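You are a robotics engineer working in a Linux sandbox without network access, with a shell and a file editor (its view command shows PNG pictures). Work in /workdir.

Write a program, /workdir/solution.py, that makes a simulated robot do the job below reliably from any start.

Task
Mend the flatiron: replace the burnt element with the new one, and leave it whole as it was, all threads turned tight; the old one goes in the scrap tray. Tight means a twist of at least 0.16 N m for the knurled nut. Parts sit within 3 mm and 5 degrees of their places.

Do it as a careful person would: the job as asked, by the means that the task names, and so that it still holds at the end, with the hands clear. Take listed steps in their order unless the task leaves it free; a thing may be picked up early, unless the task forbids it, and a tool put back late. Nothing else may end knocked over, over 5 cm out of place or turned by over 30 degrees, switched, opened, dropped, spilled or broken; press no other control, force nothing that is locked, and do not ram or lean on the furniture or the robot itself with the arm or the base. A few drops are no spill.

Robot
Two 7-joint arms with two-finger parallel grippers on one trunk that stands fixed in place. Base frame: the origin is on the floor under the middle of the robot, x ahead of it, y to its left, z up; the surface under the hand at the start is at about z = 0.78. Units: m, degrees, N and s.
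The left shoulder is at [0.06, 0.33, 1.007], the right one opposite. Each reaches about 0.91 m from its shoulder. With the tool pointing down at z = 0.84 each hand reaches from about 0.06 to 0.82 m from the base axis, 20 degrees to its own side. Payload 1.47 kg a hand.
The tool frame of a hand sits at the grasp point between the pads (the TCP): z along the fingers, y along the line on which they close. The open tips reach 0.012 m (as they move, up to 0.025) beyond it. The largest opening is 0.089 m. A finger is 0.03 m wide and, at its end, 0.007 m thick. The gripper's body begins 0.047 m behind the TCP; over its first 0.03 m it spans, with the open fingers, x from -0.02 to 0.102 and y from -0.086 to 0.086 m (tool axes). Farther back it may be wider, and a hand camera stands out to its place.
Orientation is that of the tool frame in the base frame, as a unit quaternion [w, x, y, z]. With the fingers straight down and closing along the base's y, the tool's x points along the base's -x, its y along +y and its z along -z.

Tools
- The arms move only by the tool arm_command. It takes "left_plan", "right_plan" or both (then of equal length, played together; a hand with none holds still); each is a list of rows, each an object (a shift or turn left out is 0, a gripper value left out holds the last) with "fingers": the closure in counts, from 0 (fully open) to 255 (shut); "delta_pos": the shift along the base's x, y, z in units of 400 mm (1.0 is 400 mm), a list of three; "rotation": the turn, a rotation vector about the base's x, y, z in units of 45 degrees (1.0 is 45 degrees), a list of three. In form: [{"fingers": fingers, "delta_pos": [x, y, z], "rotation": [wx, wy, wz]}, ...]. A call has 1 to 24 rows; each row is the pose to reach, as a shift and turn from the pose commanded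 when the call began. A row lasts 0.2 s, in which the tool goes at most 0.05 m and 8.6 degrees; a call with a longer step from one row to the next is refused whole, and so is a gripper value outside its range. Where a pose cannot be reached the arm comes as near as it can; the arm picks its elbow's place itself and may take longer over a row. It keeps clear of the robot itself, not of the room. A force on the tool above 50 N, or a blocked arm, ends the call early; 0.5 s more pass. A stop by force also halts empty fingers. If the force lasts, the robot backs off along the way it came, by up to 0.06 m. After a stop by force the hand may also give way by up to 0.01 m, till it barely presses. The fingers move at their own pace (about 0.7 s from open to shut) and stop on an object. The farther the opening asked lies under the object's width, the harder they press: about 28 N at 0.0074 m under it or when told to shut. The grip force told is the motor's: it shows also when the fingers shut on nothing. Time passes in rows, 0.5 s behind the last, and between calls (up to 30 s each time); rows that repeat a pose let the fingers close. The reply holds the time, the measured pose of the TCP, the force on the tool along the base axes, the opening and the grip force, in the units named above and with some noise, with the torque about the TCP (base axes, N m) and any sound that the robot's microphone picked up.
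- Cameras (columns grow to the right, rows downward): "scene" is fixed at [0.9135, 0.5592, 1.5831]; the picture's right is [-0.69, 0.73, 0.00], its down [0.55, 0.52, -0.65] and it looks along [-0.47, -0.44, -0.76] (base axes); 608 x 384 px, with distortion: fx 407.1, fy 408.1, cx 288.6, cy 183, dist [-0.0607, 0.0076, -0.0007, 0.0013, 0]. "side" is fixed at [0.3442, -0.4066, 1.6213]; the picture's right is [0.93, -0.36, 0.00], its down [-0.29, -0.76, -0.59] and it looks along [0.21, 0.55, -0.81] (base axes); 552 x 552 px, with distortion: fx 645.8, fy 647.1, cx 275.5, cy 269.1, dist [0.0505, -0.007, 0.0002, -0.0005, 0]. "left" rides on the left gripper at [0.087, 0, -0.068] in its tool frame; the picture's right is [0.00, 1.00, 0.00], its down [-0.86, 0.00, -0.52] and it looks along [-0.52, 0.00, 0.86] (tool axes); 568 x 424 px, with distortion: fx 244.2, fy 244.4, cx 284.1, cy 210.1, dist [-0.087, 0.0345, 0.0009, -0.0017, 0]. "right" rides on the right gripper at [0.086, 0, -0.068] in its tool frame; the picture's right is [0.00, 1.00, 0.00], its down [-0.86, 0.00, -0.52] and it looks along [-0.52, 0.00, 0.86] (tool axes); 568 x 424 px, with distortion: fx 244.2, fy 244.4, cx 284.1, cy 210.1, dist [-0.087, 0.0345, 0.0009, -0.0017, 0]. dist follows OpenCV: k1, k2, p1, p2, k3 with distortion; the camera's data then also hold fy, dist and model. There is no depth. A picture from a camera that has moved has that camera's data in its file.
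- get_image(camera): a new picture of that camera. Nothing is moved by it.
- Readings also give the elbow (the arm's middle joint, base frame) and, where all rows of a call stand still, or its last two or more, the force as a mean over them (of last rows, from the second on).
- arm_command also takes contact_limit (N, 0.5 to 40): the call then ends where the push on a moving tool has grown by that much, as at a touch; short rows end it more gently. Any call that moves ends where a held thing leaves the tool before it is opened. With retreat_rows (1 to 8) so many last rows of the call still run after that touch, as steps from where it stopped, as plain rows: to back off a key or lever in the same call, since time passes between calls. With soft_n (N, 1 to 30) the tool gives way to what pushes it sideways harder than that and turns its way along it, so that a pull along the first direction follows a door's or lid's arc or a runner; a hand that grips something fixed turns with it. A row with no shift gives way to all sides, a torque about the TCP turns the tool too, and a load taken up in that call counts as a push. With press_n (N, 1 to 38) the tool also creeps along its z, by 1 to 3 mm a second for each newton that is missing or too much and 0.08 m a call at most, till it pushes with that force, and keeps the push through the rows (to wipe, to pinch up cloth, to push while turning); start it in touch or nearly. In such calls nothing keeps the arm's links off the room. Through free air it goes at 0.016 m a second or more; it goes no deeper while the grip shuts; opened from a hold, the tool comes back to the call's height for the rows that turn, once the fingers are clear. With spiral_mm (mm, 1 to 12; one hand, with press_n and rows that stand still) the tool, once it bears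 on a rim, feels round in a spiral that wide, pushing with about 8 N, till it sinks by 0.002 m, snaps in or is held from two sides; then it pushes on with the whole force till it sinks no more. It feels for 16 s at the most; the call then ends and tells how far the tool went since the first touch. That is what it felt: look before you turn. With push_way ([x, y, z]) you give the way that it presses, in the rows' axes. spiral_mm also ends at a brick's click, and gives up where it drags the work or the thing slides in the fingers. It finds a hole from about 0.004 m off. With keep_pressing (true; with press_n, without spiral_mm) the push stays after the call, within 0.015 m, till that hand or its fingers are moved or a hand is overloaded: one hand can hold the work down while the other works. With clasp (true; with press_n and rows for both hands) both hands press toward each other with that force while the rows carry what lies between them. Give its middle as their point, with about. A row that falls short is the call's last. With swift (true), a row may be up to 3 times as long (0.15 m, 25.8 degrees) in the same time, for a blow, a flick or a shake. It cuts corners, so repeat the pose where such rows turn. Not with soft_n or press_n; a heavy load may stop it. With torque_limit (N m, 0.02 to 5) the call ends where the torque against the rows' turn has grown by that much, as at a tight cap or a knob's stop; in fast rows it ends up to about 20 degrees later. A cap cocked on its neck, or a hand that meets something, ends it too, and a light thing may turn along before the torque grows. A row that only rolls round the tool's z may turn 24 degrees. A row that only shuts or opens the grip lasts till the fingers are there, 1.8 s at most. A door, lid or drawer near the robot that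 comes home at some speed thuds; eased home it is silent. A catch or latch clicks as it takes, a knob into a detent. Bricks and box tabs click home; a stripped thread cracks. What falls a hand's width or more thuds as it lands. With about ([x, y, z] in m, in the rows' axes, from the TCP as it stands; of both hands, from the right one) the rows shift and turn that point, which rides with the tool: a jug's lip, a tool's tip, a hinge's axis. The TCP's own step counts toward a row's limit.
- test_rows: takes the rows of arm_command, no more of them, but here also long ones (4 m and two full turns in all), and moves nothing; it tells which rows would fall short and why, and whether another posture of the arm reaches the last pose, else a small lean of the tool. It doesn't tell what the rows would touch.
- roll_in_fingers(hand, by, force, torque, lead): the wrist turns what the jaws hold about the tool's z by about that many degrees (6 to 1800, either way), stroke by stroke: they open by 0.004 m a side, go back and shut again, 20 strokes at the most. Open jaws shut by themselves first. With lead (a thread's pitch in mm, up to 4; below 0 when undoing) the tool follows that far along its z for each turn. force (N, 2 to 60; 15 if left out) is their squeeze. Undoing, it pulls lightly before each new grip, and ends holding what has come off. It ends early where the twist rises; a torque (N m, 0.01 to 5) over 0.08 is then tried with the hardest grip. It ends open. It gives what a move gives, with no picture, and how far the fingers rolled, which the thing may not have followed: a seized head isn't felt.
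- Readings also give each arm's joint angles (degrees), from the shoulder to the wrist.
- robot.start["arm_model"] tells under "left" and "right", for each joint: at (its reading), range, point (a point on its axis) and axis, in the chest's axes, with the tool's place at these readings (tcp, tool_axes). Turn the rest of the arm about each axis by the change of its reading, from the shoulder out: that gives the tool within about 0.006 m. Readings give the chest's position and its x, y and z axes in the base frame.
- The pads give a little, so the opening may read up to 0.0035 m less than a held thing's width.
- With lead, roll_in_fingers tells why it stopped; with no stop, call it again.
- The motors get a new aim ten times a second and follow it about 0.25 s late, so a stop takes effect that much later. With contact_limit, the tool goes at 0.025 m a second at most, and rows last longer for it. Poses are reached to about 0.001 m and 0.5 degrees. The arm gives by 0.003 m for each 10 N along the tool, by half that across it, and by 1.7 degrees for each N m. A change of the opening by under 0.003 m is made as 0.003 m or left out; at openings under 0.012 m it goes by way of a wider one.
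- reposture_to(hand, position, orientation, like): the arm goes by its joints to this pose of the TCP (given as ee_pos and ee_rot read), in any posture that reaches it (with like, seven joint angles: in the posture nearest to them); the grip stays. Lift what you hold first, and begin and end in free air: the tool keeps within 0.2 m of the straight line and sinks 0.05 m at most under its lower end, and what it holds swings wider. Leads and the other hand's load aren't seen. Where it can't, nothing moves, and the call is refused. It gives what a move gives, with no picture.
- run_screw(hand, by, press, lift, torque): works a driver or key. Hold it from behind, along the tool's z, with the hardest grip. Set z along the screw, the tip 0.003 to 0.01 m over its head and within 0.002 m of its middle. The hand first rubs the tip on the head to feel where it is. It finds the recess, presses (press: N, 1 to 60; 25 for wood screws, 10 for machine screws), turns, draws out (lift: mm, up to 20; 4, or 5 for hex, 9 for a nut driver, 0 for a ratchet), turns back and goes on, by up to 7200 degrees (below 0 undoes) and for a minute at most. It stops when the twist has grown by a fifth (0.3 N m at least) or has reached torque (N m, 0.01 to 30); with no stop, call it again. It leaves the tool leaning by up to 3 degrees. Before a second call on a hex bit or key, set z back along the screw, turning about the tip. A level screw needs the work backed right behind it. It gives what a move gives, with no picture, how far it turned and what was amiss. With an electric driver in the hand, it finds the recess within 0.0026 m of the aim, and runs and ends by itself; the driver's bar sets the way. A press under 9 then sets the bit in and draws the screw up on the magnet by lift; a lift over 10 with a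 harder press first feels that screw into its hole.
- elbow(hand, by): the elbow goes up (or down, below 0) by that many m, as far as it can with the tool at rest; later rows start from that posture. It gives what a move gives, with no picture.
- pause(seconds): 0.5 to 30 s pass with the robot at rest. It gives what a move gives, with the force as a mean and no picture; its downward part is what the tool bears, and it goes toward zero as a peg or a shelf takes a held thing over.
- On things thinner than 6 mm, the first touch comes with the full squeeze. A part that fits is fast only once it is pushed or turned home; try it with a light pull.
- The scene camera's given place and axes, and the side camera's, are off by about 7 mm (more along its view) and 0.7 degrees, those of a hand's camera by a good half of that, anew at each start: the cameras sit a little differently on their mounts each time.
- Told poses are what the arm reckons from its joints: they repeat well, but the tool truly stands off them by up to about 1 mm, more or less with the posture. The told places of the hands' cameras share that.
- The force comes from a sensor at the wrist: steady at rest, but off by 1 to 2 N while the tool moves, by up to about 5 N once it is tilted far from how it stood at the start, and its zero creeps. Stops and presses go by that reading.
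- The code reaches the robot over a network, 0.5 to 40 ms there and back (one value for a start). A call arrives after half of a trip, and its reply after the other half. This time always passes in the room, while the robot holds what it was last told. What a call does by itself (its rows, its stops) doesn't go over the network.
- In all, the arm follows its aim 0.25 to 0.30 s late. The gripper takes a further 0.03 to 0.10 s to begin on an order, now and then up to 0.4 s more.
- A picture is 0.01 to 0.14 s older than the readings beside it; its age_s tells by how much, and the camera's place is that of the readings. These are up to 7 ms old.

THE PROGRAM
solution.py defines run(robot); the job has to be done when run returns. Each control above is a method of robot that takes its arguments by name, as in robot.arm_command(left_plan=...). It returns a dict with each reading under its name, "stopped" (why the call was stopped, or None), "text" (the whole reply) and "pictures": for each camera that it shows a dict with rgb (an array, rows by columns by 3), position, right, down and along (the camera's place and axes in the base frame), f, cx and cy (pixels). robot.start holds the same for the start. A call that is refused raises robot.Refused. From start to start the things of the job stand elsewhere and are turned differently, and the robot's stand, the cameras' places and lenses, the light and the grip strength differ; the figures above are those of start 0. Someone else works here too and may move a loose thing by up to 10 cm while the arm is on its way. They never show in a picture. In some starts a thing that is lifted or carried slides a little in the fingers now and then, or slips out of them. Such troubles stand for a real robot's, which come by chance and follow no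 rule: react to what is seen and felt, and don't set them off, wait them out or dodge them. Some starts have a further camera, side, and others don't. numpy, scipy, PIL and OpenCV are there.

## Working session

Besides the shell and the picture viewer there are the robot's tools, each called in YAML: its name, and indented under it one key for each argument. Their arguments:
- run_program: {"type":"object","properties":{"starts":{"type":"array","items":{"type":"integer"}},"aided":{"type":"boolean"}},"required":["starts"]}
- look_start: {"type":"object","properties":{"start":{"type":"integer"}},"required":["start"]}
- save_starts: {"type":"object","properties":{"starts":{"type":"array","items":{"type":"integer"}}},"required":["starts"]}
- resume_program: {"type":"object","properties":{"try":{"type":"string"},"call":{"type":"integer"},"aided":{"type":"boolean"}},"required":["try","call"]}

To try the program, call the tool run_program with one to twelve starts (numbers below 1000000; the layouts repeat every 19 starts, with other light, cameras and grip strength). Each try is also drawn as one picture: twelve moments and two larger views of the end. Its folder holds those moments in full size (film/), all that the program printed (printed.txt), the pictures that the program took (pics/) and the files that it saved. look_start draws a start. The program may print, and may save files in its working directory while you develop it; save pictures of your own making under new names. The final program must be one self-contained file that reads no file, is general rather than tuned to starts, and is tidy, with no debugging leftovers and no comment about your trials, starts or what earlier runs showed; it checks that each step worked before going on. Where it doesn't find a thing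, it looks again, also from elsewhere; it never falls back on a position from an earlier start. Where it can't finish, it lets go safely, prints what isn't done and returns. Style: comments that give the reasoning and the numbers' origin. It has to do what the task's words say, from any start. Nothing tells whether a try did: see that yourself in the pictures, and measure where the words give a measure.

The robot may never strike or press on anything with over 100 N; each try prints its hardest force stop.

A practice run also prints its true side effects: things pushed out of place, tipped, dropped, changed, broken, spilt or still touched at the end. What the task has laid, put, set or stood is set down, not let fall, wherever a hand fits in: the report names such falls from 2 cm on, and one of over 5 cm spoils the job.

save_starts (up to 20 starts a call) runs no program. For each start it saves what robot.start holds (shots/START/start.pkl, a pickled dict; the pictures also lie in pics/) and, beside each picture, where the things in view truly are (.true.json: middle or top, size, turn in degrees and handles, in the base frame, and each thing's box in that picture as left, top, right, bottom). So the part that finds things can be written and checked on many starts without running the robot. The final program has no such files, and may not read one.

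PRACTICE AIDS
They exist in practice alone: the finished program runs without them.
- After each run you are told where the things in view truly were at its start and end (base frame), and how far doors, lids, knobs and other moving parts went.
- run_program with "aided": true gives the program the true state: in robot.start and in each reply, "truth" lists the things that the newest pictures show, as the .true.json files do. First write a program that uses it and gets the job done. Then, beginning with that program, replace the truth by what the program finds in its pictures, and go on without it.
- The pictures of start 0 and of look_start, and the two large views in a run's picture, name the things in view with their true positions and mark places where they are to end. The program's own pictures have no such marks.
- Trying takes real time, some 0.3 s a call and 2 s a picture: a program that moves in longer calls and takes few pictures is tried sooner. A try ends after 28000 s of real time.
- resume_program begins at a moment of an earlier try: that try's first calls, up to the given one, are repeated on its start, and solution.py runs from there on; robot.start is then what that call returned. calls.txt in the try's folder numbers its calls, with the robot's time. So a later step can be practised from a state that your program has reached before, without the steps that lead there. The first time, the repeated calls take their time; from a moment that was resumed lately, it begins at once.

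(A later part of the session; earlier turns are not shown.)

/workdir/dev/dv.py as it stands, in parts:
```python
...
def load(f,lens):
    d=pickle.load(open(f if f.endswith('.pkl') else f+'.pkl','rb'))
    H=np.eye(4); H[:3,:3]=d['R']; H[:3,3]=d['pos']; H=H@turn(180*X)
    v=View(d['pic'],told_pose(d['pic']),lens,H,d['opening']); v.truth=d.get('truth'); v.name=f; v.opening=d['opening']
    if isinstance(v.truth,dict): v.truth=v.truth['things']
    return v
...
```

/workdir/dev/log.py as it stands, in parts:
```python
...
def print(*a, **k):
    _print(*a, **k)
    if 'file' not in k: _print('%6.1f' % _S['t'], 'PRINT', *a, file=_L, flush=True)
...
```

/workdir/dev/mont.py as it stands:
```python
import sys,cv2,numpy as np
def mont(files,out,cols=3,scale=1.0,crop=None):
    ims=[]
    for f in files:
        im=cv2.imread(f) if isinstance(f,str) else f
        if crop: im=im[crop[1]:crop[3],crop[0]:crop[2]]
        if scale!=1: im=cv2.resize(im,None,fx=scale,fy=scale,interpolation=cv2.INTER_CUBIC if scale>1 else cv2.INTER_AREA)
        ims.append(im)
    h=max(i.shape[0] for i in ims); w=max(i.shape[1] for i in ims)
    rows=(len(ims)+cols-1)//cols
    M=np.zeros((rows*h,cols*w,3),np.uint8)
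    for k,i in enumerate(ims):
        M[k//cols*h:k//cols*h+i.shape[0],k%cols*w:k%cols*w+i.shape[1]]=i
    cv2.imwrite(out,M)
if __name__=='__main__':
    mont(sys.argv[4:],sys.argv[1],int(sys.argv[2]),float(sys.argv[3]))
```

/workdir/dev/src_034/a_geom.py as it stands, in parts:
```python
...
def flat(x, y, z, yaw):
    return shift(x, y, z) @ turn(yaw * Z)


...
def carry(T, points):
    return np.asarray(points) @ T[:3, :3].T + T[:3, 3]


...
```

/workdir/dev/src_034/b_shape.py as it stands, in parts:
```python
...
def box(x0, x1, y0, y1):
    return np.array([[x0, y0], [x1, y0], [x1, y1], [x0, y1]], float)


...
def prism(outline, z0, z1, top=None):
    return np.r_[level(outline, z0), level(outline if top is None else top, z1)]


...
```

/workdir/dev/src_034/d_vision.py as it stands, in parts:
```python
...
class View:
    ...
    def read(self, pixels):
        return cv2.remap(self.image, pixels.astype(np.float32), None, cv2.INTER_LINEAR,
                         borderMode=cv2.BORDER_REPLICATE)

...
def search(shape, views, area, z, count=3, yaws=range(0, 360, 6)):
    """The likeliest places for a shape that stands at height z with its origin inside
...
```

View /workdir/v/s.png

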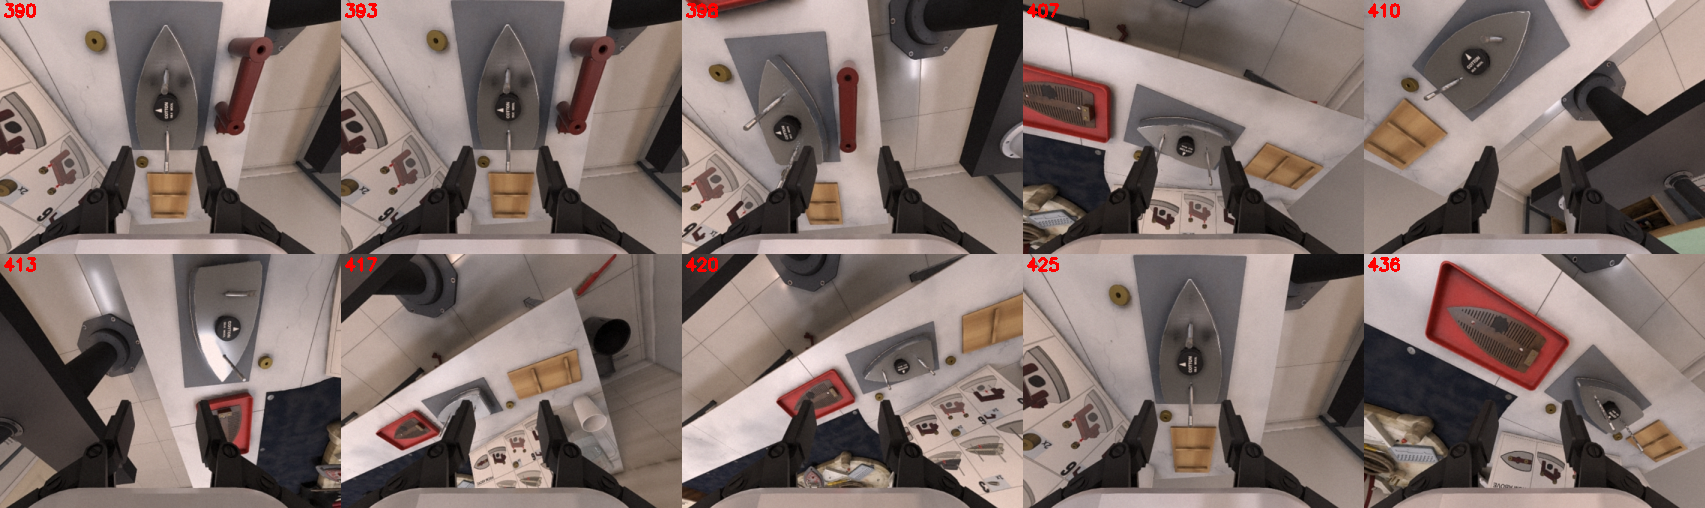

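```bash
cd /workdir && cat > dev/t23.py <<'E'
exec(open('/workdir/dev/dv.py').read())
import re
for k,run in enumerate(open('dev/layout_runs.txt').read().split()):
    L=open('runs/%s/log.txt'%run).read(); front=float(re.search(r'=> front (\S+)',L)[1]); T={}
    for f in sorted(glob.glob('runs/%s/v*.pkl'%run))[:12]:
        for u in pickle.load(open(f,'rb'))['truth']:
            if 'centre' in u: T.setdefault(u['name'],u)
    if k==0: print([u for n,u in T.items() if 'leaflet' in n])
    o=[]
    for n,u in T.items():
        if any(w in n for w in ('element','flatiron base','hood','handle','nut','scrap','silicone','pressure')): continue
        c=carry(flat(*u['centre'],u['yaw']),prism(box(-.5,.5,-.5,.5),-.5,.5)*u['size'])
        if c[:,2].max()<.79 or c[:,1].max()<-.05 or c[:,1].min()>.62: continue
        o.append((c[:,0].min()-front,n[-14:],c[c[:,0].argmin(),1],c[:,2].max()-.78))
    print('L%d f%.2f'%(k,front),'; '.join('%.3f %s y%.2f h%.2f'%a for a in sorted(o)[:3]))
E
python3 dev/t23.py
```

```text
[{'name': 'flatiron leaflet', 'centre': [0.82, 0.267, 0.913], 'size': [0.42, 0.193, 0.265], 'yaw': -78.0, 'tilt': 0, 'foot_top_z': [0.78, 1.045]}]
L0 f0.38 0.302 atiron leaflet y0.45 h0.27; 0.314 plastic cup y0.61 h0.10; 0.444 measuring jug y0.59 h0.14
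L1 f0.48 0.302 atiron leaflet y0.45 h0.27; 0.314 plastic cup y0.61 h0.10; 0.444 measuring jug y0.59 h0.14
L2 f0.53 0.302 atiron leaflet y0.45 h0.27; 0.314 plastic cup y0.61 h0.10; 0.444 measuring jug y0.59 h0.14
L3 f0.43 0.302 atiron leaflet y0.40 h0.27; 0.314 plastic cup y0.56 h0.10; 0.444 measuring jug y0.54 h0.14
L4 f0.48 0.302 atiron leaflet y0.45 h0.27; 0.314 plastic cup y0.61 h0.10; 0.444 measuring jug y0.59 h0.14
L5 f0.48 0.302 atiron leaflet y0.40 h0.27; 0.314 plastic cup y0.56 h0.10; 0.444 measuring jug y0.54 h0.14
L6 f0.58 0.302 atiron leaflet y0.40 h0.27; 0.314 plastic cup y0.56 h0.10; 0.444 measuring jug y0.54 h0.14
L7 f0.48 0.302 atiron leaflet y0.35 h0.27; 0.314 plastic cup y0.51 h0.10; 0.444 measuring jug y0.49 h0.14
L8 f0.48 0.302 atiron leaflet y0.45 h0.27; 0.314 plastic cup y0.61 h0.10; 0.444 measuring jug y0.59 h0.14
L9 f0.43 0.302 atiron leaflet y0.45 h0.27; 0.314 plastic cup y0.61 h0.10; 0.444 measuring jug y0.59 h0.14
L10 f0.58 0.302 atiron leaflet y0.35 h0.27; 0.314 plastic cup y0.51 h0.10; 0.444 measuring jug y0.49 h0.14
L11 f0.43 0.302 atiron leaflet y0.35 h0.27; 0.314 plastic cup y0.51 h0.10; 0.444 measuring jug y0.49 h0.14
L12 f0.43 0.302 atiron leaflet y0.40 h0.27; 0.314 plastic cup y0.56 h0.10; 0.444 measuring jug y0.54 h0.14
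L13 f0.43 0.300 atiron leaflet y0.35 h0.27; 0.312 plastic cup y0.51 h0.10; 0.442 measuring jug y0.49 h0.14
L14 f0.43 0.302 atiron leaflet y0.45 h0.27; 0.314 plastic cup y0.61 h0.10; 0.444 measuring jug y0.59 h0.14
L15 f0.53 0.302 atiron leaflet y0.35 h0.27; 0.314 plastic cup y0.51 h0.10; 0.444 measuring jug y0.49 h0.14Traceback (most recent call last):
  File "/workdir/dev/t23.py", line 12, in <module>
    c=carry(flat(*u['centre'],u['yaw']),prism(box(-.5,.5,-.5,.5),-.5,.5)*u['size'])
                              ~^^^^^^^
KeyError: 'yaw'
```

```bash
cd /workdir && cmp solution.py dev/solution_034.py && echo same && wc -l solution.py && ls src && cat build.sh && ls
```

```text
same
1651 solution.py
a_geom.py
b_shape.py
c_parts.py
d_vision.py
e_hand.py
f_table.py
g_job.py
#!/bin/bash
# ./build.sh [dev [extra.py]] -> solution.py
cd /workdir
python3 - "$@" <<'P'
import glob,sys
s='\n'.join(open(f).read() for f in sorted(glob.glob('src/[a-g]_*.py')))
if len(sys.argv)>1:
    for f in ['dev/log.py']+sys.argv[2:]: s+='\n'+open(f).read()
compile(s,'solution.py','exec'); open('solution.py','w').write(s); print(s.count('\n'),'lines')
P
build.sh
dev
pics
runs
shots
solution.py
src
start0
v
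```

```bash
cd /workdir && sed -n 1,520p solution.py
```

```text
"""Mend the flatiron: strip it down, swap the element and build it up again.

The left hand does the work and its camera does the measuring. Every part has a small
edge model, which is fitted to the pictures before each grip, and again in the hand
before the part goes over the studs. Lengths are in m and angles in degrees; a pose is
a 4 x 4 matrix.
"""
from contextlib import suppress
from functools import partial
from itertools import cycle

import cv2
import numpy as np
from scipy.spatial import ConvexHull, HalfspaceIntersection
from scipy.spatial.transform import Rotation

MM = 0.001
X, Y, Z = np.eye(3)
STILL = np.zeros(3)


# ---------------------------------------------------------------- poses

def shift(*offset):
    T = np.eye(4)
    T[:3, 3] = np.ravel(offset)
    return T


def turn(rotvec):
    T = np.eye(4)
    T[:3, :3] = cv2.Rodrigues(np.radians(np.asarray(rotvec, float)))[0]
    return T


def flat(x, y, z, yaw):
    return shift(x, y, z) @ turn(yaw * Z)


def turn_of(T):
    return shift(-T[:3, 3]) @ T


def inv(T):
    return np.linalg.inv(T)


def carry(T, points):
    return np.asarray(points) @ T[:3, :3].T + T[:3, 3]


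def norm(v):
    return np.linalg.norm(v, axis=-1)


def unit(v):
    return v / np.maximum(norm(v), 1e-12)[..., None]


def wrap(angle):
    return (angle + 180) % 360 - 180


def yaw_of(T):
    return np.degrees(np.arctan2(T[1, 0] - T[0, 1], T[0, 0] + T[1, 1]))


def tilt_of(T):
    return np.degrees(np.arccos(np.clip(T[2, 2], -1, 1)))


def step_between(A, B):
    """The shift and the turn (base axes, about A's origin) that take pose A to pose B."""
    spin = Rotation.from_matrix(B[:3, :3] @ A[:3, :3].T).as_rotvec(degrees=True)
    return B[:3, 3] - A[:3, 3], spin


def at_height(T, z):
    return shift(0, 0, z - T[2, 3]) @ T


def stepped(T, offset, spin=STILL):
    """T shifted and turned along the base's axes, about its own origin."""
    return shift(T[:3, 3] + offset) @ turn(spin) @ shift(-T[:3, 3]) @ T



# ---------------------------------------------------------------- edge models

EDGE, DARK, LINE = range(3)  # kinds of edge: any step; darker inside; a thin dark line


def box(x0, x1, y0, y1):
    return np.array([[x0, y0], [x1, y0], [x1, y1], [x0, y1]], float)


def disc(x, y, radius, corners=24):
    a = np.linspace(0, 2 * np.pi, corners, endpoint=False)
    return np.c_[x + radius * np.cos(a), y + radius * np.sin(a)]


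def level(outline, z):
    return np.c_[outline, np.full(len(outline), z)]


def prism(outline, z0, z1, top=None):
    return np.r_[level(outline, z0), level(outline if top is None else top, z1)]


def planes_of(points):
    return np.unique(ConvexHull(points).equations.round(7), axis=0)


def hidden_by(solids, points, eye):
    """Which points have one of these convex solids (lists of planes) between them and the eye."""
    rays = eye - points
    starts = points + 0.4 * MM * unit(rays)
    hidden = np.zeros(len(points), bool)
    for planes in solids:
        outside = starts @ planes[:, :3].T + planes[:, 3]
        slope = rays @ planes[:, :3].T
        t = -outside / np.where(np.abs(slope) < 1e-12, 1e-12, slope)
        enters = np.where(slope < 0, t, 0).max(axis=1, initial=0)
        leaves = np.where(slope >= 0, t, 1).min(axis=1, initial=1)
        hidden |= enters < leaves
    return hidden


class Shape:
    """Convex solids and surface marks, given in mm, kept as points along their edges."""

    def __init__(self, name, spacing=4.0):
        self.name, self.spacing = name, spacing
        self.solids, self.hulls = [], []
        self.samples = np.zeros((0, 18))
        self.patches = []

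    @property
    def corners(self):
        return np.concatenate(self.hulls)

    def _edge(self, a, b, faces, outward, crease, kind, weight):
        length = norm(b - a)
        count = max(1, round(length / self.spacing))
        at = a + np.outer((np.arange(count) + 0.5) / count, b - a)
        rest = np.r_[(b - a) / length, faces[0], faces[1], outward, crease, kind,
                     weight * length / count / self.spacing]
        self.samples = np.r_[self.samples, np.c_[at * MM, np.tile(rest, (count, 1))]]

    def solid(self, points, kind=EDGE, weight=1.0, creases=0.0):
        """Its outline shows as `kind`; edges between two faces in view count by `creases`."""
        hull = ConvexHull(points)
        normals = hull.equations[:, :3]
        for i, neighbours in enumerate(hull.neighbors):
            for j in neighbours[neighbours > i]:
                bend = normals[i] @ normals[j]
                if weight and bend < 0.9999:
                    a, b = points[np.intersect1d(hull.simplices[i], hull.simplices[j])]
                    self._edge(a, b, normals[[i, j]], unit(normals[i] + normals[j]),
                               creases * (bend < 0.75), kind, weight)
        self.solids.append(planes_of(points * MM))
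        self.hulls.append(points[hull.vertices] * MM)
        return self

    def mark(self, path, z, kind=EDGE, weight=1.0, closed=True):
        """A figure on a face that looks up; closed ones run anticlockwise."""
        points = level(path, z)
        for a, b in list(zip(points, np.roll(points, -1, axis=0)))[:None if closed else -1]:
            self._edge(a, b, (Z, Z), np.cross(unit(b - a), Z), -1, kind, weight)
        return self

    def colour(self, tint, points, z):
        self.patches += [(tint, p * MM) for p in level(np.array(points, float), z)]
        return self

    def add(self, other, T):
        """Take in another shape, at the pose T."""
        s = other.samples.copy()
        s[:, :15] = (s[:, :15].reshape(-1, 3) @ T[:3, :3].T).reshape(-1, 15)
        s[:, :3] += T[:3, 3]
        self.samples = np.r_[self.samples, s]
        self.solids += [planes @ inv(T) for planes in other.solids]
        self.hulls += [carry(T, points) for points in other.hulls]
        self.patches += [(tint, carry(T, p)) for tint, p in other.patches]
        return self

    def facing(self, eye):
        """Points, tangents, outward directions, kinds and weights of the edges seen from eye."""
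        s = self.samples
        to_eye = unit(eye - s[:, :3])
        first, second = ((s[:, k:k + 3] * to_eye).sum(axis=1) > 0 for k in (6, 9))
        inner = first & second
        weight = s[:, 17] * np.where(inner, np.abs(s[:, 15]), first | second)
        kind = np.where(inner & (s[:, 15] > 0), EDGE, s[:, 16]).astype(int)
        keep = weight > 0
        keep[keep] = ~hidden_by(self.solids, s[keep, :3], eye)
        return s[keep, :3], s[keep, 3:6], s[keep, 12:15], kind[keep], weight[keep]



# ---------------------------------------------------------------- the parts
# Sizes in mm, as they measure in the hand camera. A part's origin lies midway between its
# two holes, on its underside, with x toward the nose. Colours are shares of the table's white.

STUDS = (-50, 50)


def outline(inset=0.0, heel=-90.0):
    """The sole's outline, drawn in all round and cut off at the heel; the parts above share it."""
    side = np.array([[-90, 44], [-83.8, 49.8], [-60, 53.4], [-30, 53.9], [4.5, 50.5], [34, 43.2],
                     [63.4, 31], [89, 16.4], [108.5, 2]])
    lines = ConvexHull(np.r_[side, side * [1, -1]]).equations + [0, 0, inset]
    return HalfspaceIntersection(np.r_[lines, [[-1, 0, heel]]], np.zeros(2)).intersections


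def make_base():
    shape = Shape("base").solid(prism(outline(), 0, 8), creases=1)
    for x in STUDS:
        shape.solid(prism(disc(x, 0, 2.6, 12), 8, 118), weight=0.4)
    return shape.colour((0.8, 0.8, 0.8), [(-85, 25), (-85, -25), (-40, 50), (-40, -50), (103, 0)], 8)


def make_element(name, colour, burnt):
    rim = outline(6.8)
    side = np.array(sorted(rim[rim[:, 1] > 0].tolist()))
    shape = Shape(name).solid(prism(rim, 0, 2.5))
    shape.solid(prism(box(-80.9, -66.2, -16.8, 16.8), 2.5, 16), creases=1)
    for x in STUDS:
        shape.mark(disc(x, 0, 3.2, 12), 2.5, DARK, 3)
    for y in (-1, 1):
        shape.mark(disc(-74, 9 * y, 3, 8), 16.5, weight=1.5)
        for x in -59.3 + 5.52 * np.arange(25):  # the turns of the wire, a little aslant
            end = np.interp(x, *side.T) - 5.5
            slant = 0.03 * (end - 9)
            if not (burnt and y < 0 and -12 < x < 22):  # where the scorch covers them
                shape.mark([[x + slant, 9 * y], [x - slant, end * y]], 2.5, LINE, 0.25, closed=False)
    return shape.colour(colour, [(-72, 30), (-72, -30), (-25, 0), (0, 0), (25, 0), (80, 0)], 2.5)


def make_plate():
    shape = Shape("pressure plate").solid(prism(outline(8.8, heel=-62), 0, 6), DARK)
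    shape.solid(prism(box(-34.4, 34.4, -6.3, 6.3), 6, 20.3), weight=0.3, creases=1)
    for x in STUDS:
        shape.mark(disc(x, 0, 3.3, 12), 6, weight=2)
    spots = [(x, y) for x in (-50, -15, 20) for y in (-30, 30)] + [(70, 0)]
    return shape.colour((0.35, 0.34, 0.34), spots, 6)


def make_hood():
    shell = np.r_[level(outline(0.3), 0), level(outline(2.6), 23), level(outline(3.9), 26)]
    shape = Shape("hood").solid(shell, weight=0.7).solid(prism(disc(0, 0, 18.9), 26, 40), DARK)
    for x in STUDS:
        shape.mark(disc(x, 0, 3.3, 12), 26, weight=2)
    return shape.colour((0.33, 0.33, 0.34), disc(0, 0, 15, 6), 40)


def make_handle():
    shape = Shape("handle", 3)
    for x in STUDS:
        shape.solid(prism(disc(x, 0, 12.9), 0, 70), creases=1).mark(disc(x, 0, 5, 12), 70, DARK, 2)
    shape.solid(np.r_[prism(box(-45, 45, -11.3, 11.3), 53, 66), prism(box(-45, 45, -8.5, 8.5), 50, 68.7)])
    shape.solid(prism(box(-81, -55, -11.6, 11.6), 15, 37.6))  # the socket, and its two pins
    for y in (-6, 6):
        shape.solid(prism(disc(y, 26.4, 2, 8), -89.7, -78)[:, [2, 0, 1]])
    red = (0.52, 0.24, 0.24)
    return shape.colour(red, [(-25, 0), (0, 0), (25, 0)], 69).colour(red, [(-73, 0)], 37.6)


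def make_nut():
    shape = Shape("nut", 2).solid(prism(disc(0, 0, 12.95), 0, 12), creases=1)
    shape.mark(disc(0, 0, 3.6, 12), 12, weight=1.5)
    for radius, count, z in ((8.5, 6, 11.9), (12.8, 12, 6), (8.5, 6, 0.1)):  # any side may lie uppermost
        shape.colour((0.62, 0.52, 0.24), disc(0, 0, radius, count), z)
    return shape


def make_tray():
    shape = Shape("scrap tray", 8).solid(prism(box(-117.5, 117.5, -67.5, 67.5), 0, 22))
    spots = [(x, y) for x in (-95, -50, 0, 50, 95) for y in (-45, 45)]
    return shape.colour((0.85, 0.27, 0.26), spots, 4)


def make_mat():
    shape = Shape("mat", 8).solid(prism(box(-124.7, 124.7, -74.7, 74.7), 0, 4), DARK)
    spots = [(x, y) for x in (-115, -40, 40, 115) for y in (-66, 66)]
    return shape.colour((0.5, 0.52, 0.55), spots, 4)


BASE, PLATE, HOOD, HANDLE, NUT = make_base(), make_plate(), make_hood(), make_handle(), make_nut()
NEW = make_element("new element", (0.85, 0.84, 0.75), burnt=False)
BURNT = make_element("burnt element", (0.52, 0.39, 0.29), burnt=True)
TRAY, MAT = make_tray(), make_mat()



# ---------------------------------------------------------------- pictures

def finger_solids(opening):
    """The fingers and the gripper's body in the hand's frame, a little oversize."""
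    half = opening / 2 / MM
    tip = 13 * np.clip((half - 20) / 24, 0, 1) ** 2 - 26  # the tips draw back as they open
    solids = [prism(box(-22, 22, -75, 75), 46, 90)]
    for side in (np.array([1, 1, 1]), np.array([1, -1, 1])):
        pad = prism(box(-13, 13, half - 0.5, half + 9), tip, tip + 40, box(-15, 15, half - 0.5, half + 17))
        link = prism(box(-19, 19, half - 1, half + 25), tip + 35, 70, box(-22, 22, 0, 75))
        solids += [pad * side, link * side]
    return [points * MM for points in solids]


def told_pose(picture):
    pose = shift(picture["position"])
    pose[:3, :3] = Rotation.from_matrix(np.array([picture[k] for k in ("right", "down", "along")]).T).as_matrix()
    return pose


class Lens:
    """How a camera truly sits on its mount: a pose in the told camera's frame."""

    def __init__(self):
        self.error = np.eye(4)


class View:
    """One picture, with the pose and opening of the hand that took it."""

    def __init__(self, picture, told, lens, hand, opening):
        self.image = picture["rgb"].astype(np.float32)
        pixels = self.image[::4, ::4].reshape(-1, 3)
        order = np.argsort(pixels.min(axis=1))
        # The table is the largest bright, colourless thing in view; glints lie above it.
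        self.white = np.median(pixels[order[len(order) * 75 // 100:len(order) * 92 // 100]], axis=0) + 1
        self.focal = np.array([picture["f"], picture["fy"]])
        self.centre = np.array([picture["cx"], picture["cy"]])
        self.dist = picture["dist"]
        self.told, self.lens, self.hand = told, lens, hand
        self.fingers = [planes_of(points) for points in finger_solids(opening)]
        self.slack = np.eye(4)  # this posture's own error, found along with a fit

    @property
    def pose(self):
        return self.told @ self.lens.error @ self.slack

    def project(self, points):
        p = carry(inv(self.pose), points)
        x, y = (p[..., k] / np.maximum(p[..., 2], 1e-3) for k in (0, 1))
        k1, k2, p1, p2, k3 = self.dist
        r2 = np.minimum(x * x + y * y, 3)  # the lens model folds back beyond the picture
        radial = 1 + r2 * (k1 + r2 * (k2 + r2 * k3))
        u = x * radial + 2 * p1 * x * y + p2 * (r2 + 2 * x * x)
        v = y * radial + 2 * p2 * x * y + p1 * (r2 + 2 * y * y)
        return np.stack([u, v], -1) * self.focal + self.centre

    def shows(self, points, things=()):
        """Which points lie inside the picture, and neither behind the fingers nor these things."""
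        pixels = self.project(points)
        seen = ((pixels > 3) & (pixels < np.array(self.image.shape[1::-1]) - 4)).all(axis=-1)
        for solids, pose in [(self.fingers, self.hand)] + [(t.shape.solids, t.pose) for t in things]:
            back = inv(pose)
            seen[seen] = ~hidden_by(solids, carry(back, points[seen]), carry(back, self.pose[:3, 3]))
        return seen

    def read(self, pixels):
        return cv2.remap(self.image, pixels.astype(np.float32), None, cv2.INTER_LINEAR,
                         borderMode=cv2.BORDER_REPLICATE)

    def from_above(self, xs, ys, z):
        """The picture redrawn on the level z (rows along x), and a weight that says how well
        each cell is seen: 0 behind the fingers, else the pixels that fall on it."""
        coarse = np.meshgrid(*[v.reshape(-1, 2).mean(1) for v in (xs, ys)], [z], indexing="ij")
        cells = np.stack(coarse, -1)[:, :, 0]
        rays = cells - self.pose[:3, 3]
        seen = self.shows(cells.reshape(-1, 3)).reshape(cells.shape[:2])
        weight = cv2.erode(seen * (-rays[..., 2] / norm(rays) ** 3), np.ones((3, 3)))
        pixels, weight = (cv2.resize(a.astype(np.float32), None, fx=2, fy=2)
                          for a in (self.project(cells), weight))
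        return self.read(pixels), weight


class Thing:
    """A shape at a pose. `doubt` is how far a fit may move it: mm along, then degrees about
    its own axes (one standard deviation)."""

    def __init__(self, shape, pose, doubt=(0, 0, 0, 0, 0, 0)):
        self.shape, self.pose, self.doubt = shape, pose, doubt
        self.score = self.seen = 0.0

    def off(self, pose):
        """How far the most displaced corner stands from where it would at this pose."""
        return norm(carry(self.pose - pose, self.shape.corners)).max()

    def extent(self, pose):
        """Its middle as seen from above, and its lowest and highest point, at this pose."""
        corners = carry(pose, self.shape.corners)
        low, high = corners.min(axis=0), corners.max(axis=0)
        return (low + high)[:2] / 2, low[2], high[2]

    def hides(self, points, eye):
        back = inv(self.pose)
        return hidden_by(self.shape.solids, carry(back, points), carry(back, eye))

    def edges(self, view, others=()):
        points, along, outward, kind, weight = self.shape.facing(carry(inv(self.pose), view.pose[:3, 3]))
        points, R = carry(self.pose, points), self.pose[:3, :3]
        keep = view.shows(points, [other for other in others if other is not self])
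        return points[keep], along[keep] @ R.T, outward[keep] @ R.T, kind[keep], weight[keep]

    def tone(self, views, others=()):
        """How well its colours agree with the pictures, from 0 to 1, where light falls on it from above."""
        colours, points = zip(*self.shape.patches)
        points, agreed = carry(self.pose, points), []
        lit = ~self.hides(points, self.pose[:3, 3] + 100 * Z)
        for view in views:
            pixels = view.read(view.project(points)[None])[0] / view.white
            shown = np.flatnonzero(lit & view.shows(points, [self, *others]))
            agreed += [likeness(pixels[k], colours[k]) for k in shown]
        return float(np.mean(agreed)) if agreed else 0.5


def half_clear(brightness):
    """The step in grey levels that counts as half an edge: 12 % of the light, plus the grain."""
    return 0.12 * brightness + 5


def match_edges(view, points, along, outward, kind, reach):
    """For each model point, the nearest clear edge across it, within about `reach` (m).

    Returns its offset and the search width in pixels, its clearness (0 to 1), and the
    offset's change per m that the point moves."""
    pixels = view.project(points)
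    slopes = np.stack([view.project(points + 1e-5 * axis) - pixels for axis in (X, Y, Z)], -1) / 1e-5
    tangent = unit(np.einsum("nij,nj->ni", slopes, along))
    normal = tangent[:, ::-1] * [1, -1]
    normal *= np.where(np.einsum("ni,nij,nj->n", normal, slopes, outward) < 0, -1, 1)[:, None]
    gain = np.einsum("ni,nij->nj", normal, slopes)
    width = np.clip(reach * norm(gain), 1.0, 10)
    steps = np.arange(-2 * np.ceil(width.max()) - 2, 2 * np.ceil(width.max()) + 2.1, 0.5)
    across = pixels[:, None] + steps[:, None] * normal[:, None]
    profile = sum(view.read(across + k * tangent[:, None]) for k in (-1, 0, 1)) / 3
    before, here, after = profile[:, :-4], profile[:, 2:-2], profile[:, 4:]
    rise = after - before
    response = np.choose(kind[:, None], [norm(rise) / np.sqrt(3), rise.mean(-1),
                                         (after + before - 2 * here).mean(-1)])
    left, mid, right = response[:, :-2], response[:, 1:-1], response[:, 2:]
    offset = steps[3:-3] + 0.25 * (left - right) / np.minimum(left - 2 * mid + right, -1e-3)
    contrast = np.maximum(mid, 0) / half_clear(here[:, 1:-1].mean(-1))
    clear = np.where((mid >= left) & (mid > right), contrast ** 2 / (1 + contrast ** 2), 0)
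    best = np.arange(len(points)), (clear * np.exp(-0.5 * (offset / width[:, None]) ** 2)).argmax(1)
    return offset[best], width, clear[best], gain


def fit(things, views, reach=4 * MM, others=(), lens_doubt=(0, 0, 0, 0, 0, 0), rounds=8):
    """Move the things (and, given lens_doubt, the camera on its mount) till the edges agree.

    Gauss-Newton on the offsets across the edges. Each thing gets a score from 0 to 1, the
    share of its edges in view that the pictures bear out, and the count of those in view."""
    arm_doubt = (0.4, 0.4, 0.3, 0.05, 0.05, 0.05) if len(views) > 1 else (0,) * 6
    doubt = np.array([t.doubt for t in things] + [arm_doubt] * len(views) + [lens_doubt], float)
    scale = (doubt * [MM, MM, MM, *np.radians([1, 1, 1])]).ravel()
    moved = np.zeros(len(scale))  # in standard deviations
    for width in np.geomspace(reach, 0.4 * MM, rounds - 2).tolist() + [0.4 * MM] * 2:
        normal, pull = np.eye(len(scale)), -moved
        for i, thing in enumerate(things):
            agreed = thing.seen = 0.0
            for j, view in enumerate(views):
                points, along, outward, kind, weight = thing.edges(view, [*things, *others])
                if len(points) == 0:
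                    continue
                offset, window, clear, gain = match_edges(view, points, along, outward, kind, width)
                rows = np.zeros((len(points), len(scale)))
                for k, frame, sign in ((i, thing.pose, 1), (len(things) + j, view.pose, -1),
                                       (len(doubt) - 1, view.pose, -1)):
                    lever = np.cross(points - frame[:3, 3], gain)
                    rows[:, 6 * k:6 * k + 6] = sign * np.c_[gain @ frame[:3, :3], lever @ frame[:3, :3]]
                rows *= scale
                trust = weight * clear / (1 + (offset / (0.7 * window)) ** 2) ** 2 / window ** 2
                normal += rows.T @ (rows * trust[:, None])
                pull = pull + rows.T @ (offset * trust)
                agreed += (weight * clear * np.exp(-0.5 * offset ** 2)).sum()
                thing.seen += weight.sum()
            thing.score = agreed / max(thing.seen, 1e-9)
        step = np.linalg.solve(normal, pull)
        moved += step
        changes = [shift(s[:3]) @ turn(np.degrees(s[3:])) for s in (step * scale).reshape(-1, 6)]
        for thing, change in zip(things, changes):
            thing.pose = thing.pose @ change
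        for view, change in zip(views, changes[len(things):]):
            view.slack = view.slack @ change
        views[0].lens.error = views[0].lens.error @ changes[-1]
    for view in views:
        view.slack = np.eye(4)
    return things[0]


def tint_of(rgb):
    """Log brightness and two log colour ratios."""
    r, g, b = np.moveaxis(np.log(np.asarray(rgb, np.float32) + 0.03), -1, 0)
    return np.stack([(r + g + b) / 3, r - g, g - b], -1)


def likeness(rgb, colour):
    """How like a colour these pixels are, from 0 to 1. Brightness counts for less than hue,
    since shade and sheen change it."""
    aim = tint_of(colour)
    spread = np.r_[0.45, 0.1 + 0.4 * np.abs(aim[1:])].astype(np.float32)
    return np.exp(-0.5 * (((tint_of(rgb) - aim) / spread) ** 2).sum(-1))


def grain_of(image):
    """Edge strength and direction per cell, as a complex number with the angle doubled."""
    scale = half_clear(cv2.blur(image.mean(-1), (3, 3)))[..., None]
    slope = (cv2.Sobel(image, -1, 0, 1) + 1j * cv2.Sobel(image, -1, 1, 0)) / (4 * scale)
    grain = (slope ** 2).mean(-1)
    return grain / (1 + np.abs(grain))


def search(shape, views, area, z, count=3, yaws=range(0, 360, 6)):
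    """The likeliest places for a shape that stands at height z with its origin inside
    area (x0, x1, y0, y1): its edges and colours are slid over the views, seen from above."""
    cell = 3 * MM
    rim = int(norm(shape.corners[:, :2]).max() / cell) + 2
```

```bash
cd /workdir && cat src/f_table.py
```

```text
# ---------------------------------------------------------------- room on the table

TABLE = 0.78
SOLE = TABLE + 4 * MM                # the iron stands on its mat
STUD_TIP = 118 * MM                  # above the sole's underside, as the seats are
CARRY = SOLE + STUD_TIP + 20 * MM    # parts travel with their undersides this high
WORK_AREA = (0.33, 0.93, -0.42, 0.72)
DEPTH = 0.28  # the strip behind the front edge that the job's things use; clutter stands beyond


def lattice(x0, x1, y0, y1, z):
    xs, ys = (np.linspace(a, b, int((b - a) / 14) + 2) for a, b in ((x0, x1), (y0, y1)))
    return np.stack(np.meshgrid(xs, ys, [z]), -1).reshape(-1, 3) * MM


# The hand's underside, half open: finger tips, knuckles, body, camera; and the wrist, for a lean.
UNDERSIDE = np.r_[lattice(-13, 13, -38, 38, -23), lattice(-22, 22, -60, 60, 8), lattice(-22, 22, -80, 80, 40),
                  lattice(30, 105, -40, 40, 45), lattice(115, 115, -40, 40, 75),
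                  np.concatenate([level(disc(0, 0, 46, 12), z) for z in range(77, 260, 35)]) * MM]


class Table:
    """Where the table is bare, as a grid seen from above."""
    CELL = 2.5 * MM

    def __init__(self, views, mat, tray, element):
        self.xs, self.ys = (WORK_AREA[k] + self.CELL * np.arange(
            2 * int((WORK_AREA[k + 1] - WORK_AREA[k]) / self.CELL / 2)) for k in (0, 2))
        layers = [(image / view.white, weight) for view in views
                  for image, weight in [view.from_above(self.xs, self.ys, TABLE)]]
        # Tall things hide the table from some sides, so one clear sight of it is enough.
        # The median takes out the seams and veins of the top.
        self.bare = np.any([(likeness(cv2.medianBlur(image, 5), (0.95, 0.95, 0.95)) > 0.55) & (weight > 1.5)
                            for image, weight in layers], axis=0)
        greys = np.array([np.where(weight > 0, image.mean(-1), np.nan) for image, weight in layers])
        mat_front = carry(mat.pose, mat.shape.corners)[:, 0].min()
        middle = np.abs(self.ys - mat.pose[1, 3] - 0.1) < 0.3
        self.front = self.rim(greys[:, :, middle], self.xs, self.xs < mat_front + 0.02, 1)
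        strip = (self.xs > self.front) & (self.xs < self.front + DEPTH)
        self.left = self.rim(greys[:, strip].transpose(0, 2, 1), self.ys, self.ys > element.pose[1, 3] + 0.03, -1)
        self.back = self.front + DEPTH
        self.bare |= self.heights([mat, tray], 5 * MM) > TABLE  # these are kept track of, wherever they go
        self.bare[self.xs > self.back] = False
        self.bare |= (self.xs < self.front + 0.01)[:, None] | (self.ys > self.left - 0.01)  # the open air

    @staticmethod
    def rim(greys, positions, allowed, inward):
        """The straight line across the first axis where the views agree that the bright top ends."""
        steps = inward * np.log((greys[:, 4:] + 0.05) / (greys[:, :-4] + 0.05))
        seen = np.isfinite(steps)
        strength = np.clip(np.nan_to_num(steps), -0.15, 0.15).sum((0, 2)) / (seen.sum((0, 2)) + 100)
        return positions[2:-2][np.argmax(np.where(allowed[2:-2], cv2.blur(strength, (1, 3)).ravel(), -1))]

    def cells(self, points):
        index = np.round((points[..., :2] - [self.xs[0], self.ys[0]]) / self.CELL).astype(int)
        return np.clip(index, 0, np.array(self.bare.shape) - 1)

    def at(self, grid, points):
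        index = self.cells(points)
        return grid[index[..., 0], index[..., 1]]

    def heights(self, things, margin=0.0):
        """The tops of these things on the table, spread sideways by the margin."""
        grid = np.full(self.bare.shape, TABLE)
        hulls = [carry(thing.pose, points) for thing in things for points in thing.shape.hulls]
        for points in sorted(hulls, key=lambda p: p[:, 2].max()):
            outline = cv2.convexHull(self.cells(points)[:, ::-1].astype(np.int32))
            cv2.fillConvexPoly(grid, outline, float(points[:, 2].max()))
        width = 2 * round(margin / self.CELL) + 1
        return cv2.dilate(grid, cv2.getStructuringElement(cv2.MORPH_ELLIPSE, (width, width)))

    def hindrances(self, things):
        """Heights that the hand had better stay above: these things with a margin, and whatever
        else covers the table, taken to be as high as the element's rest."""
        covered = cv2.dilate(np.uint8(~self.bare), np.ones((5, 5)))
        return np.maximum(self.heights(things, 8 * MM), TABLE + 16 * MM * covered)

    def clears(self, hand_poses, heights):
        """Whether the hand stays above these heights, for each of its poses."""
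        points = np.einsum("...ij,nj->...ni", hand_poses[..., :3, :3], UNDERSIDE) + hand_poses[..., None, :3, 3]
        return (points[..., 2] > self.at(heights, points)).all(axis=-1)

    def spots(self, part, hand, things, home, gap, overhang, stretch):
        """Poses on the bare table for a part, handiest first: `gap` from all things, at most
        `overhang` over the edge, with room for the hand, and in reach at carrying height
        (with `stretch`, just above the table)."""
        # What can roll or topple keeps off the edge, even if it then has to stand in a narrow gap.
        inset, gap = (0.09, min(gap, 6 * MM)) if part.shape in (NUT, HANDLE) else (0.02, gap)
        free = self.bare & (self.heights(things) <= TABLE)
        room = cv2.distanceTransform(free.astype(np.uint8), cv2.DIST_L2, 3) * self.CELL
        corners = part.shape.corners[:, :2]
        outline = corners[ConvexHull(corners).vertices]
        rim = np.concatenate([np.linspace(a, b, int(norm(b - a) / 0.012) + 1, endpoint=False)
                              for a, b in zip(outline, np.roll(outline, -1, axis=0))])
        footprint = level(np.r_[rim, rim * 0.5], 0)
        places = np.stack(np.meshgrid(self.xs[::3], self.ys[::3], [TABLE]), -1).reshape(-1, 3)
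        places = places[(self.at(room, places) > gap) & (places[:, 0] > self.front + 0.025)
                        & (places[:, 1] < self.left - 0.025)]
        heights, hindrances, poses, costs = self.heights(things, 8 * MM), self.hindrances(things), [], []
        heights[self.xs > self.back + 0.03] = np.inf
        for yaw in range(0, 360, 10):
            points = places[:, None] + carry(turn(yaw * Z), footprint)
            space = self.at(room, points).min(axis=1)
            over = np.maximum(self.front - points[..., 0].min(1), points[..., 1].max(1) - self.left)
            good = np.flatnonzero((space >= gap) & (over <= overhang))
            T = np.tile(turn(yaw * Z), (len(good), 1, 1))
            T[:, :3, 3] = places[good]
            usable = np.ones(len(T), bool)
            for grip in np.unique([part.grip, part.usual, *part.leans], axis=0):  # to lay it and to take it
                usable &= hand.reaches(shift(0, 0, 0.04 if stretch else CARRY - TABLE) @ T @ grip)
                usable &= ~hand.strained(T @ grip)
                usable[usable] = self.clears(T[usable] @ grip, heights)
            poses.append(T[usable])
            costs.append((norm(places[good] - home[:3, 3]) + 0.0005 * abs(wrap(yaw - yaw_of(home)))
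                          - 4 * np.minimum(space[good], 0.02) + 4 * np.maximum(over[good], -inset))[usable]
                         + 0.2 * ~self.clears(T[usable] @ part.usual, hindrances))
        return np.concatenate(poses)[np.argsort(np.concatenate(costs))]

    def plan(self, parts, hand, things, home, needed):
        """A spot for each part, such that the hand also keeps room at the `needed` poses."""
        for gap, overhang, stretch in ((14, -10, 0), (10, 0, 0), (8, 15, 0), (8, 15, 1), (6, 30, 1), (3, 40, 1)):
            for skip in (0, 0.15, 0.4, 0.7, 0.95):  # if the first part's spot blocks the rest, vary it
                placed, reserved = [], list(needed)
                for part in parts:
                    steady = part.shape in (HOOD, PLATE)  # these are broad enough to overhang
                    options = self.spots(part, hand, [*things, *placed], home, gap * MM,
                                         (overhang if steady else -8) * MM, stretch)
                    options = options[0 if placed else int(skip * len(options)):]
                    for pose in options[::len(options) // 150 + 1]:
                        thing = Thing(part.shape, pose)
                        if self.clears(np.array(reserved), self.heights([thing], 8 * MM)).all():
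                            placed.append(thing)
                            reserved.append(pose @ part.grip)
                            break
                    else:
                        break
                if len(placed) == len(parts):
                    return [thing.pose for thing in placed]
                if not placed:
                    break
        raise Trouble("there is no room on the table for the parts")
```

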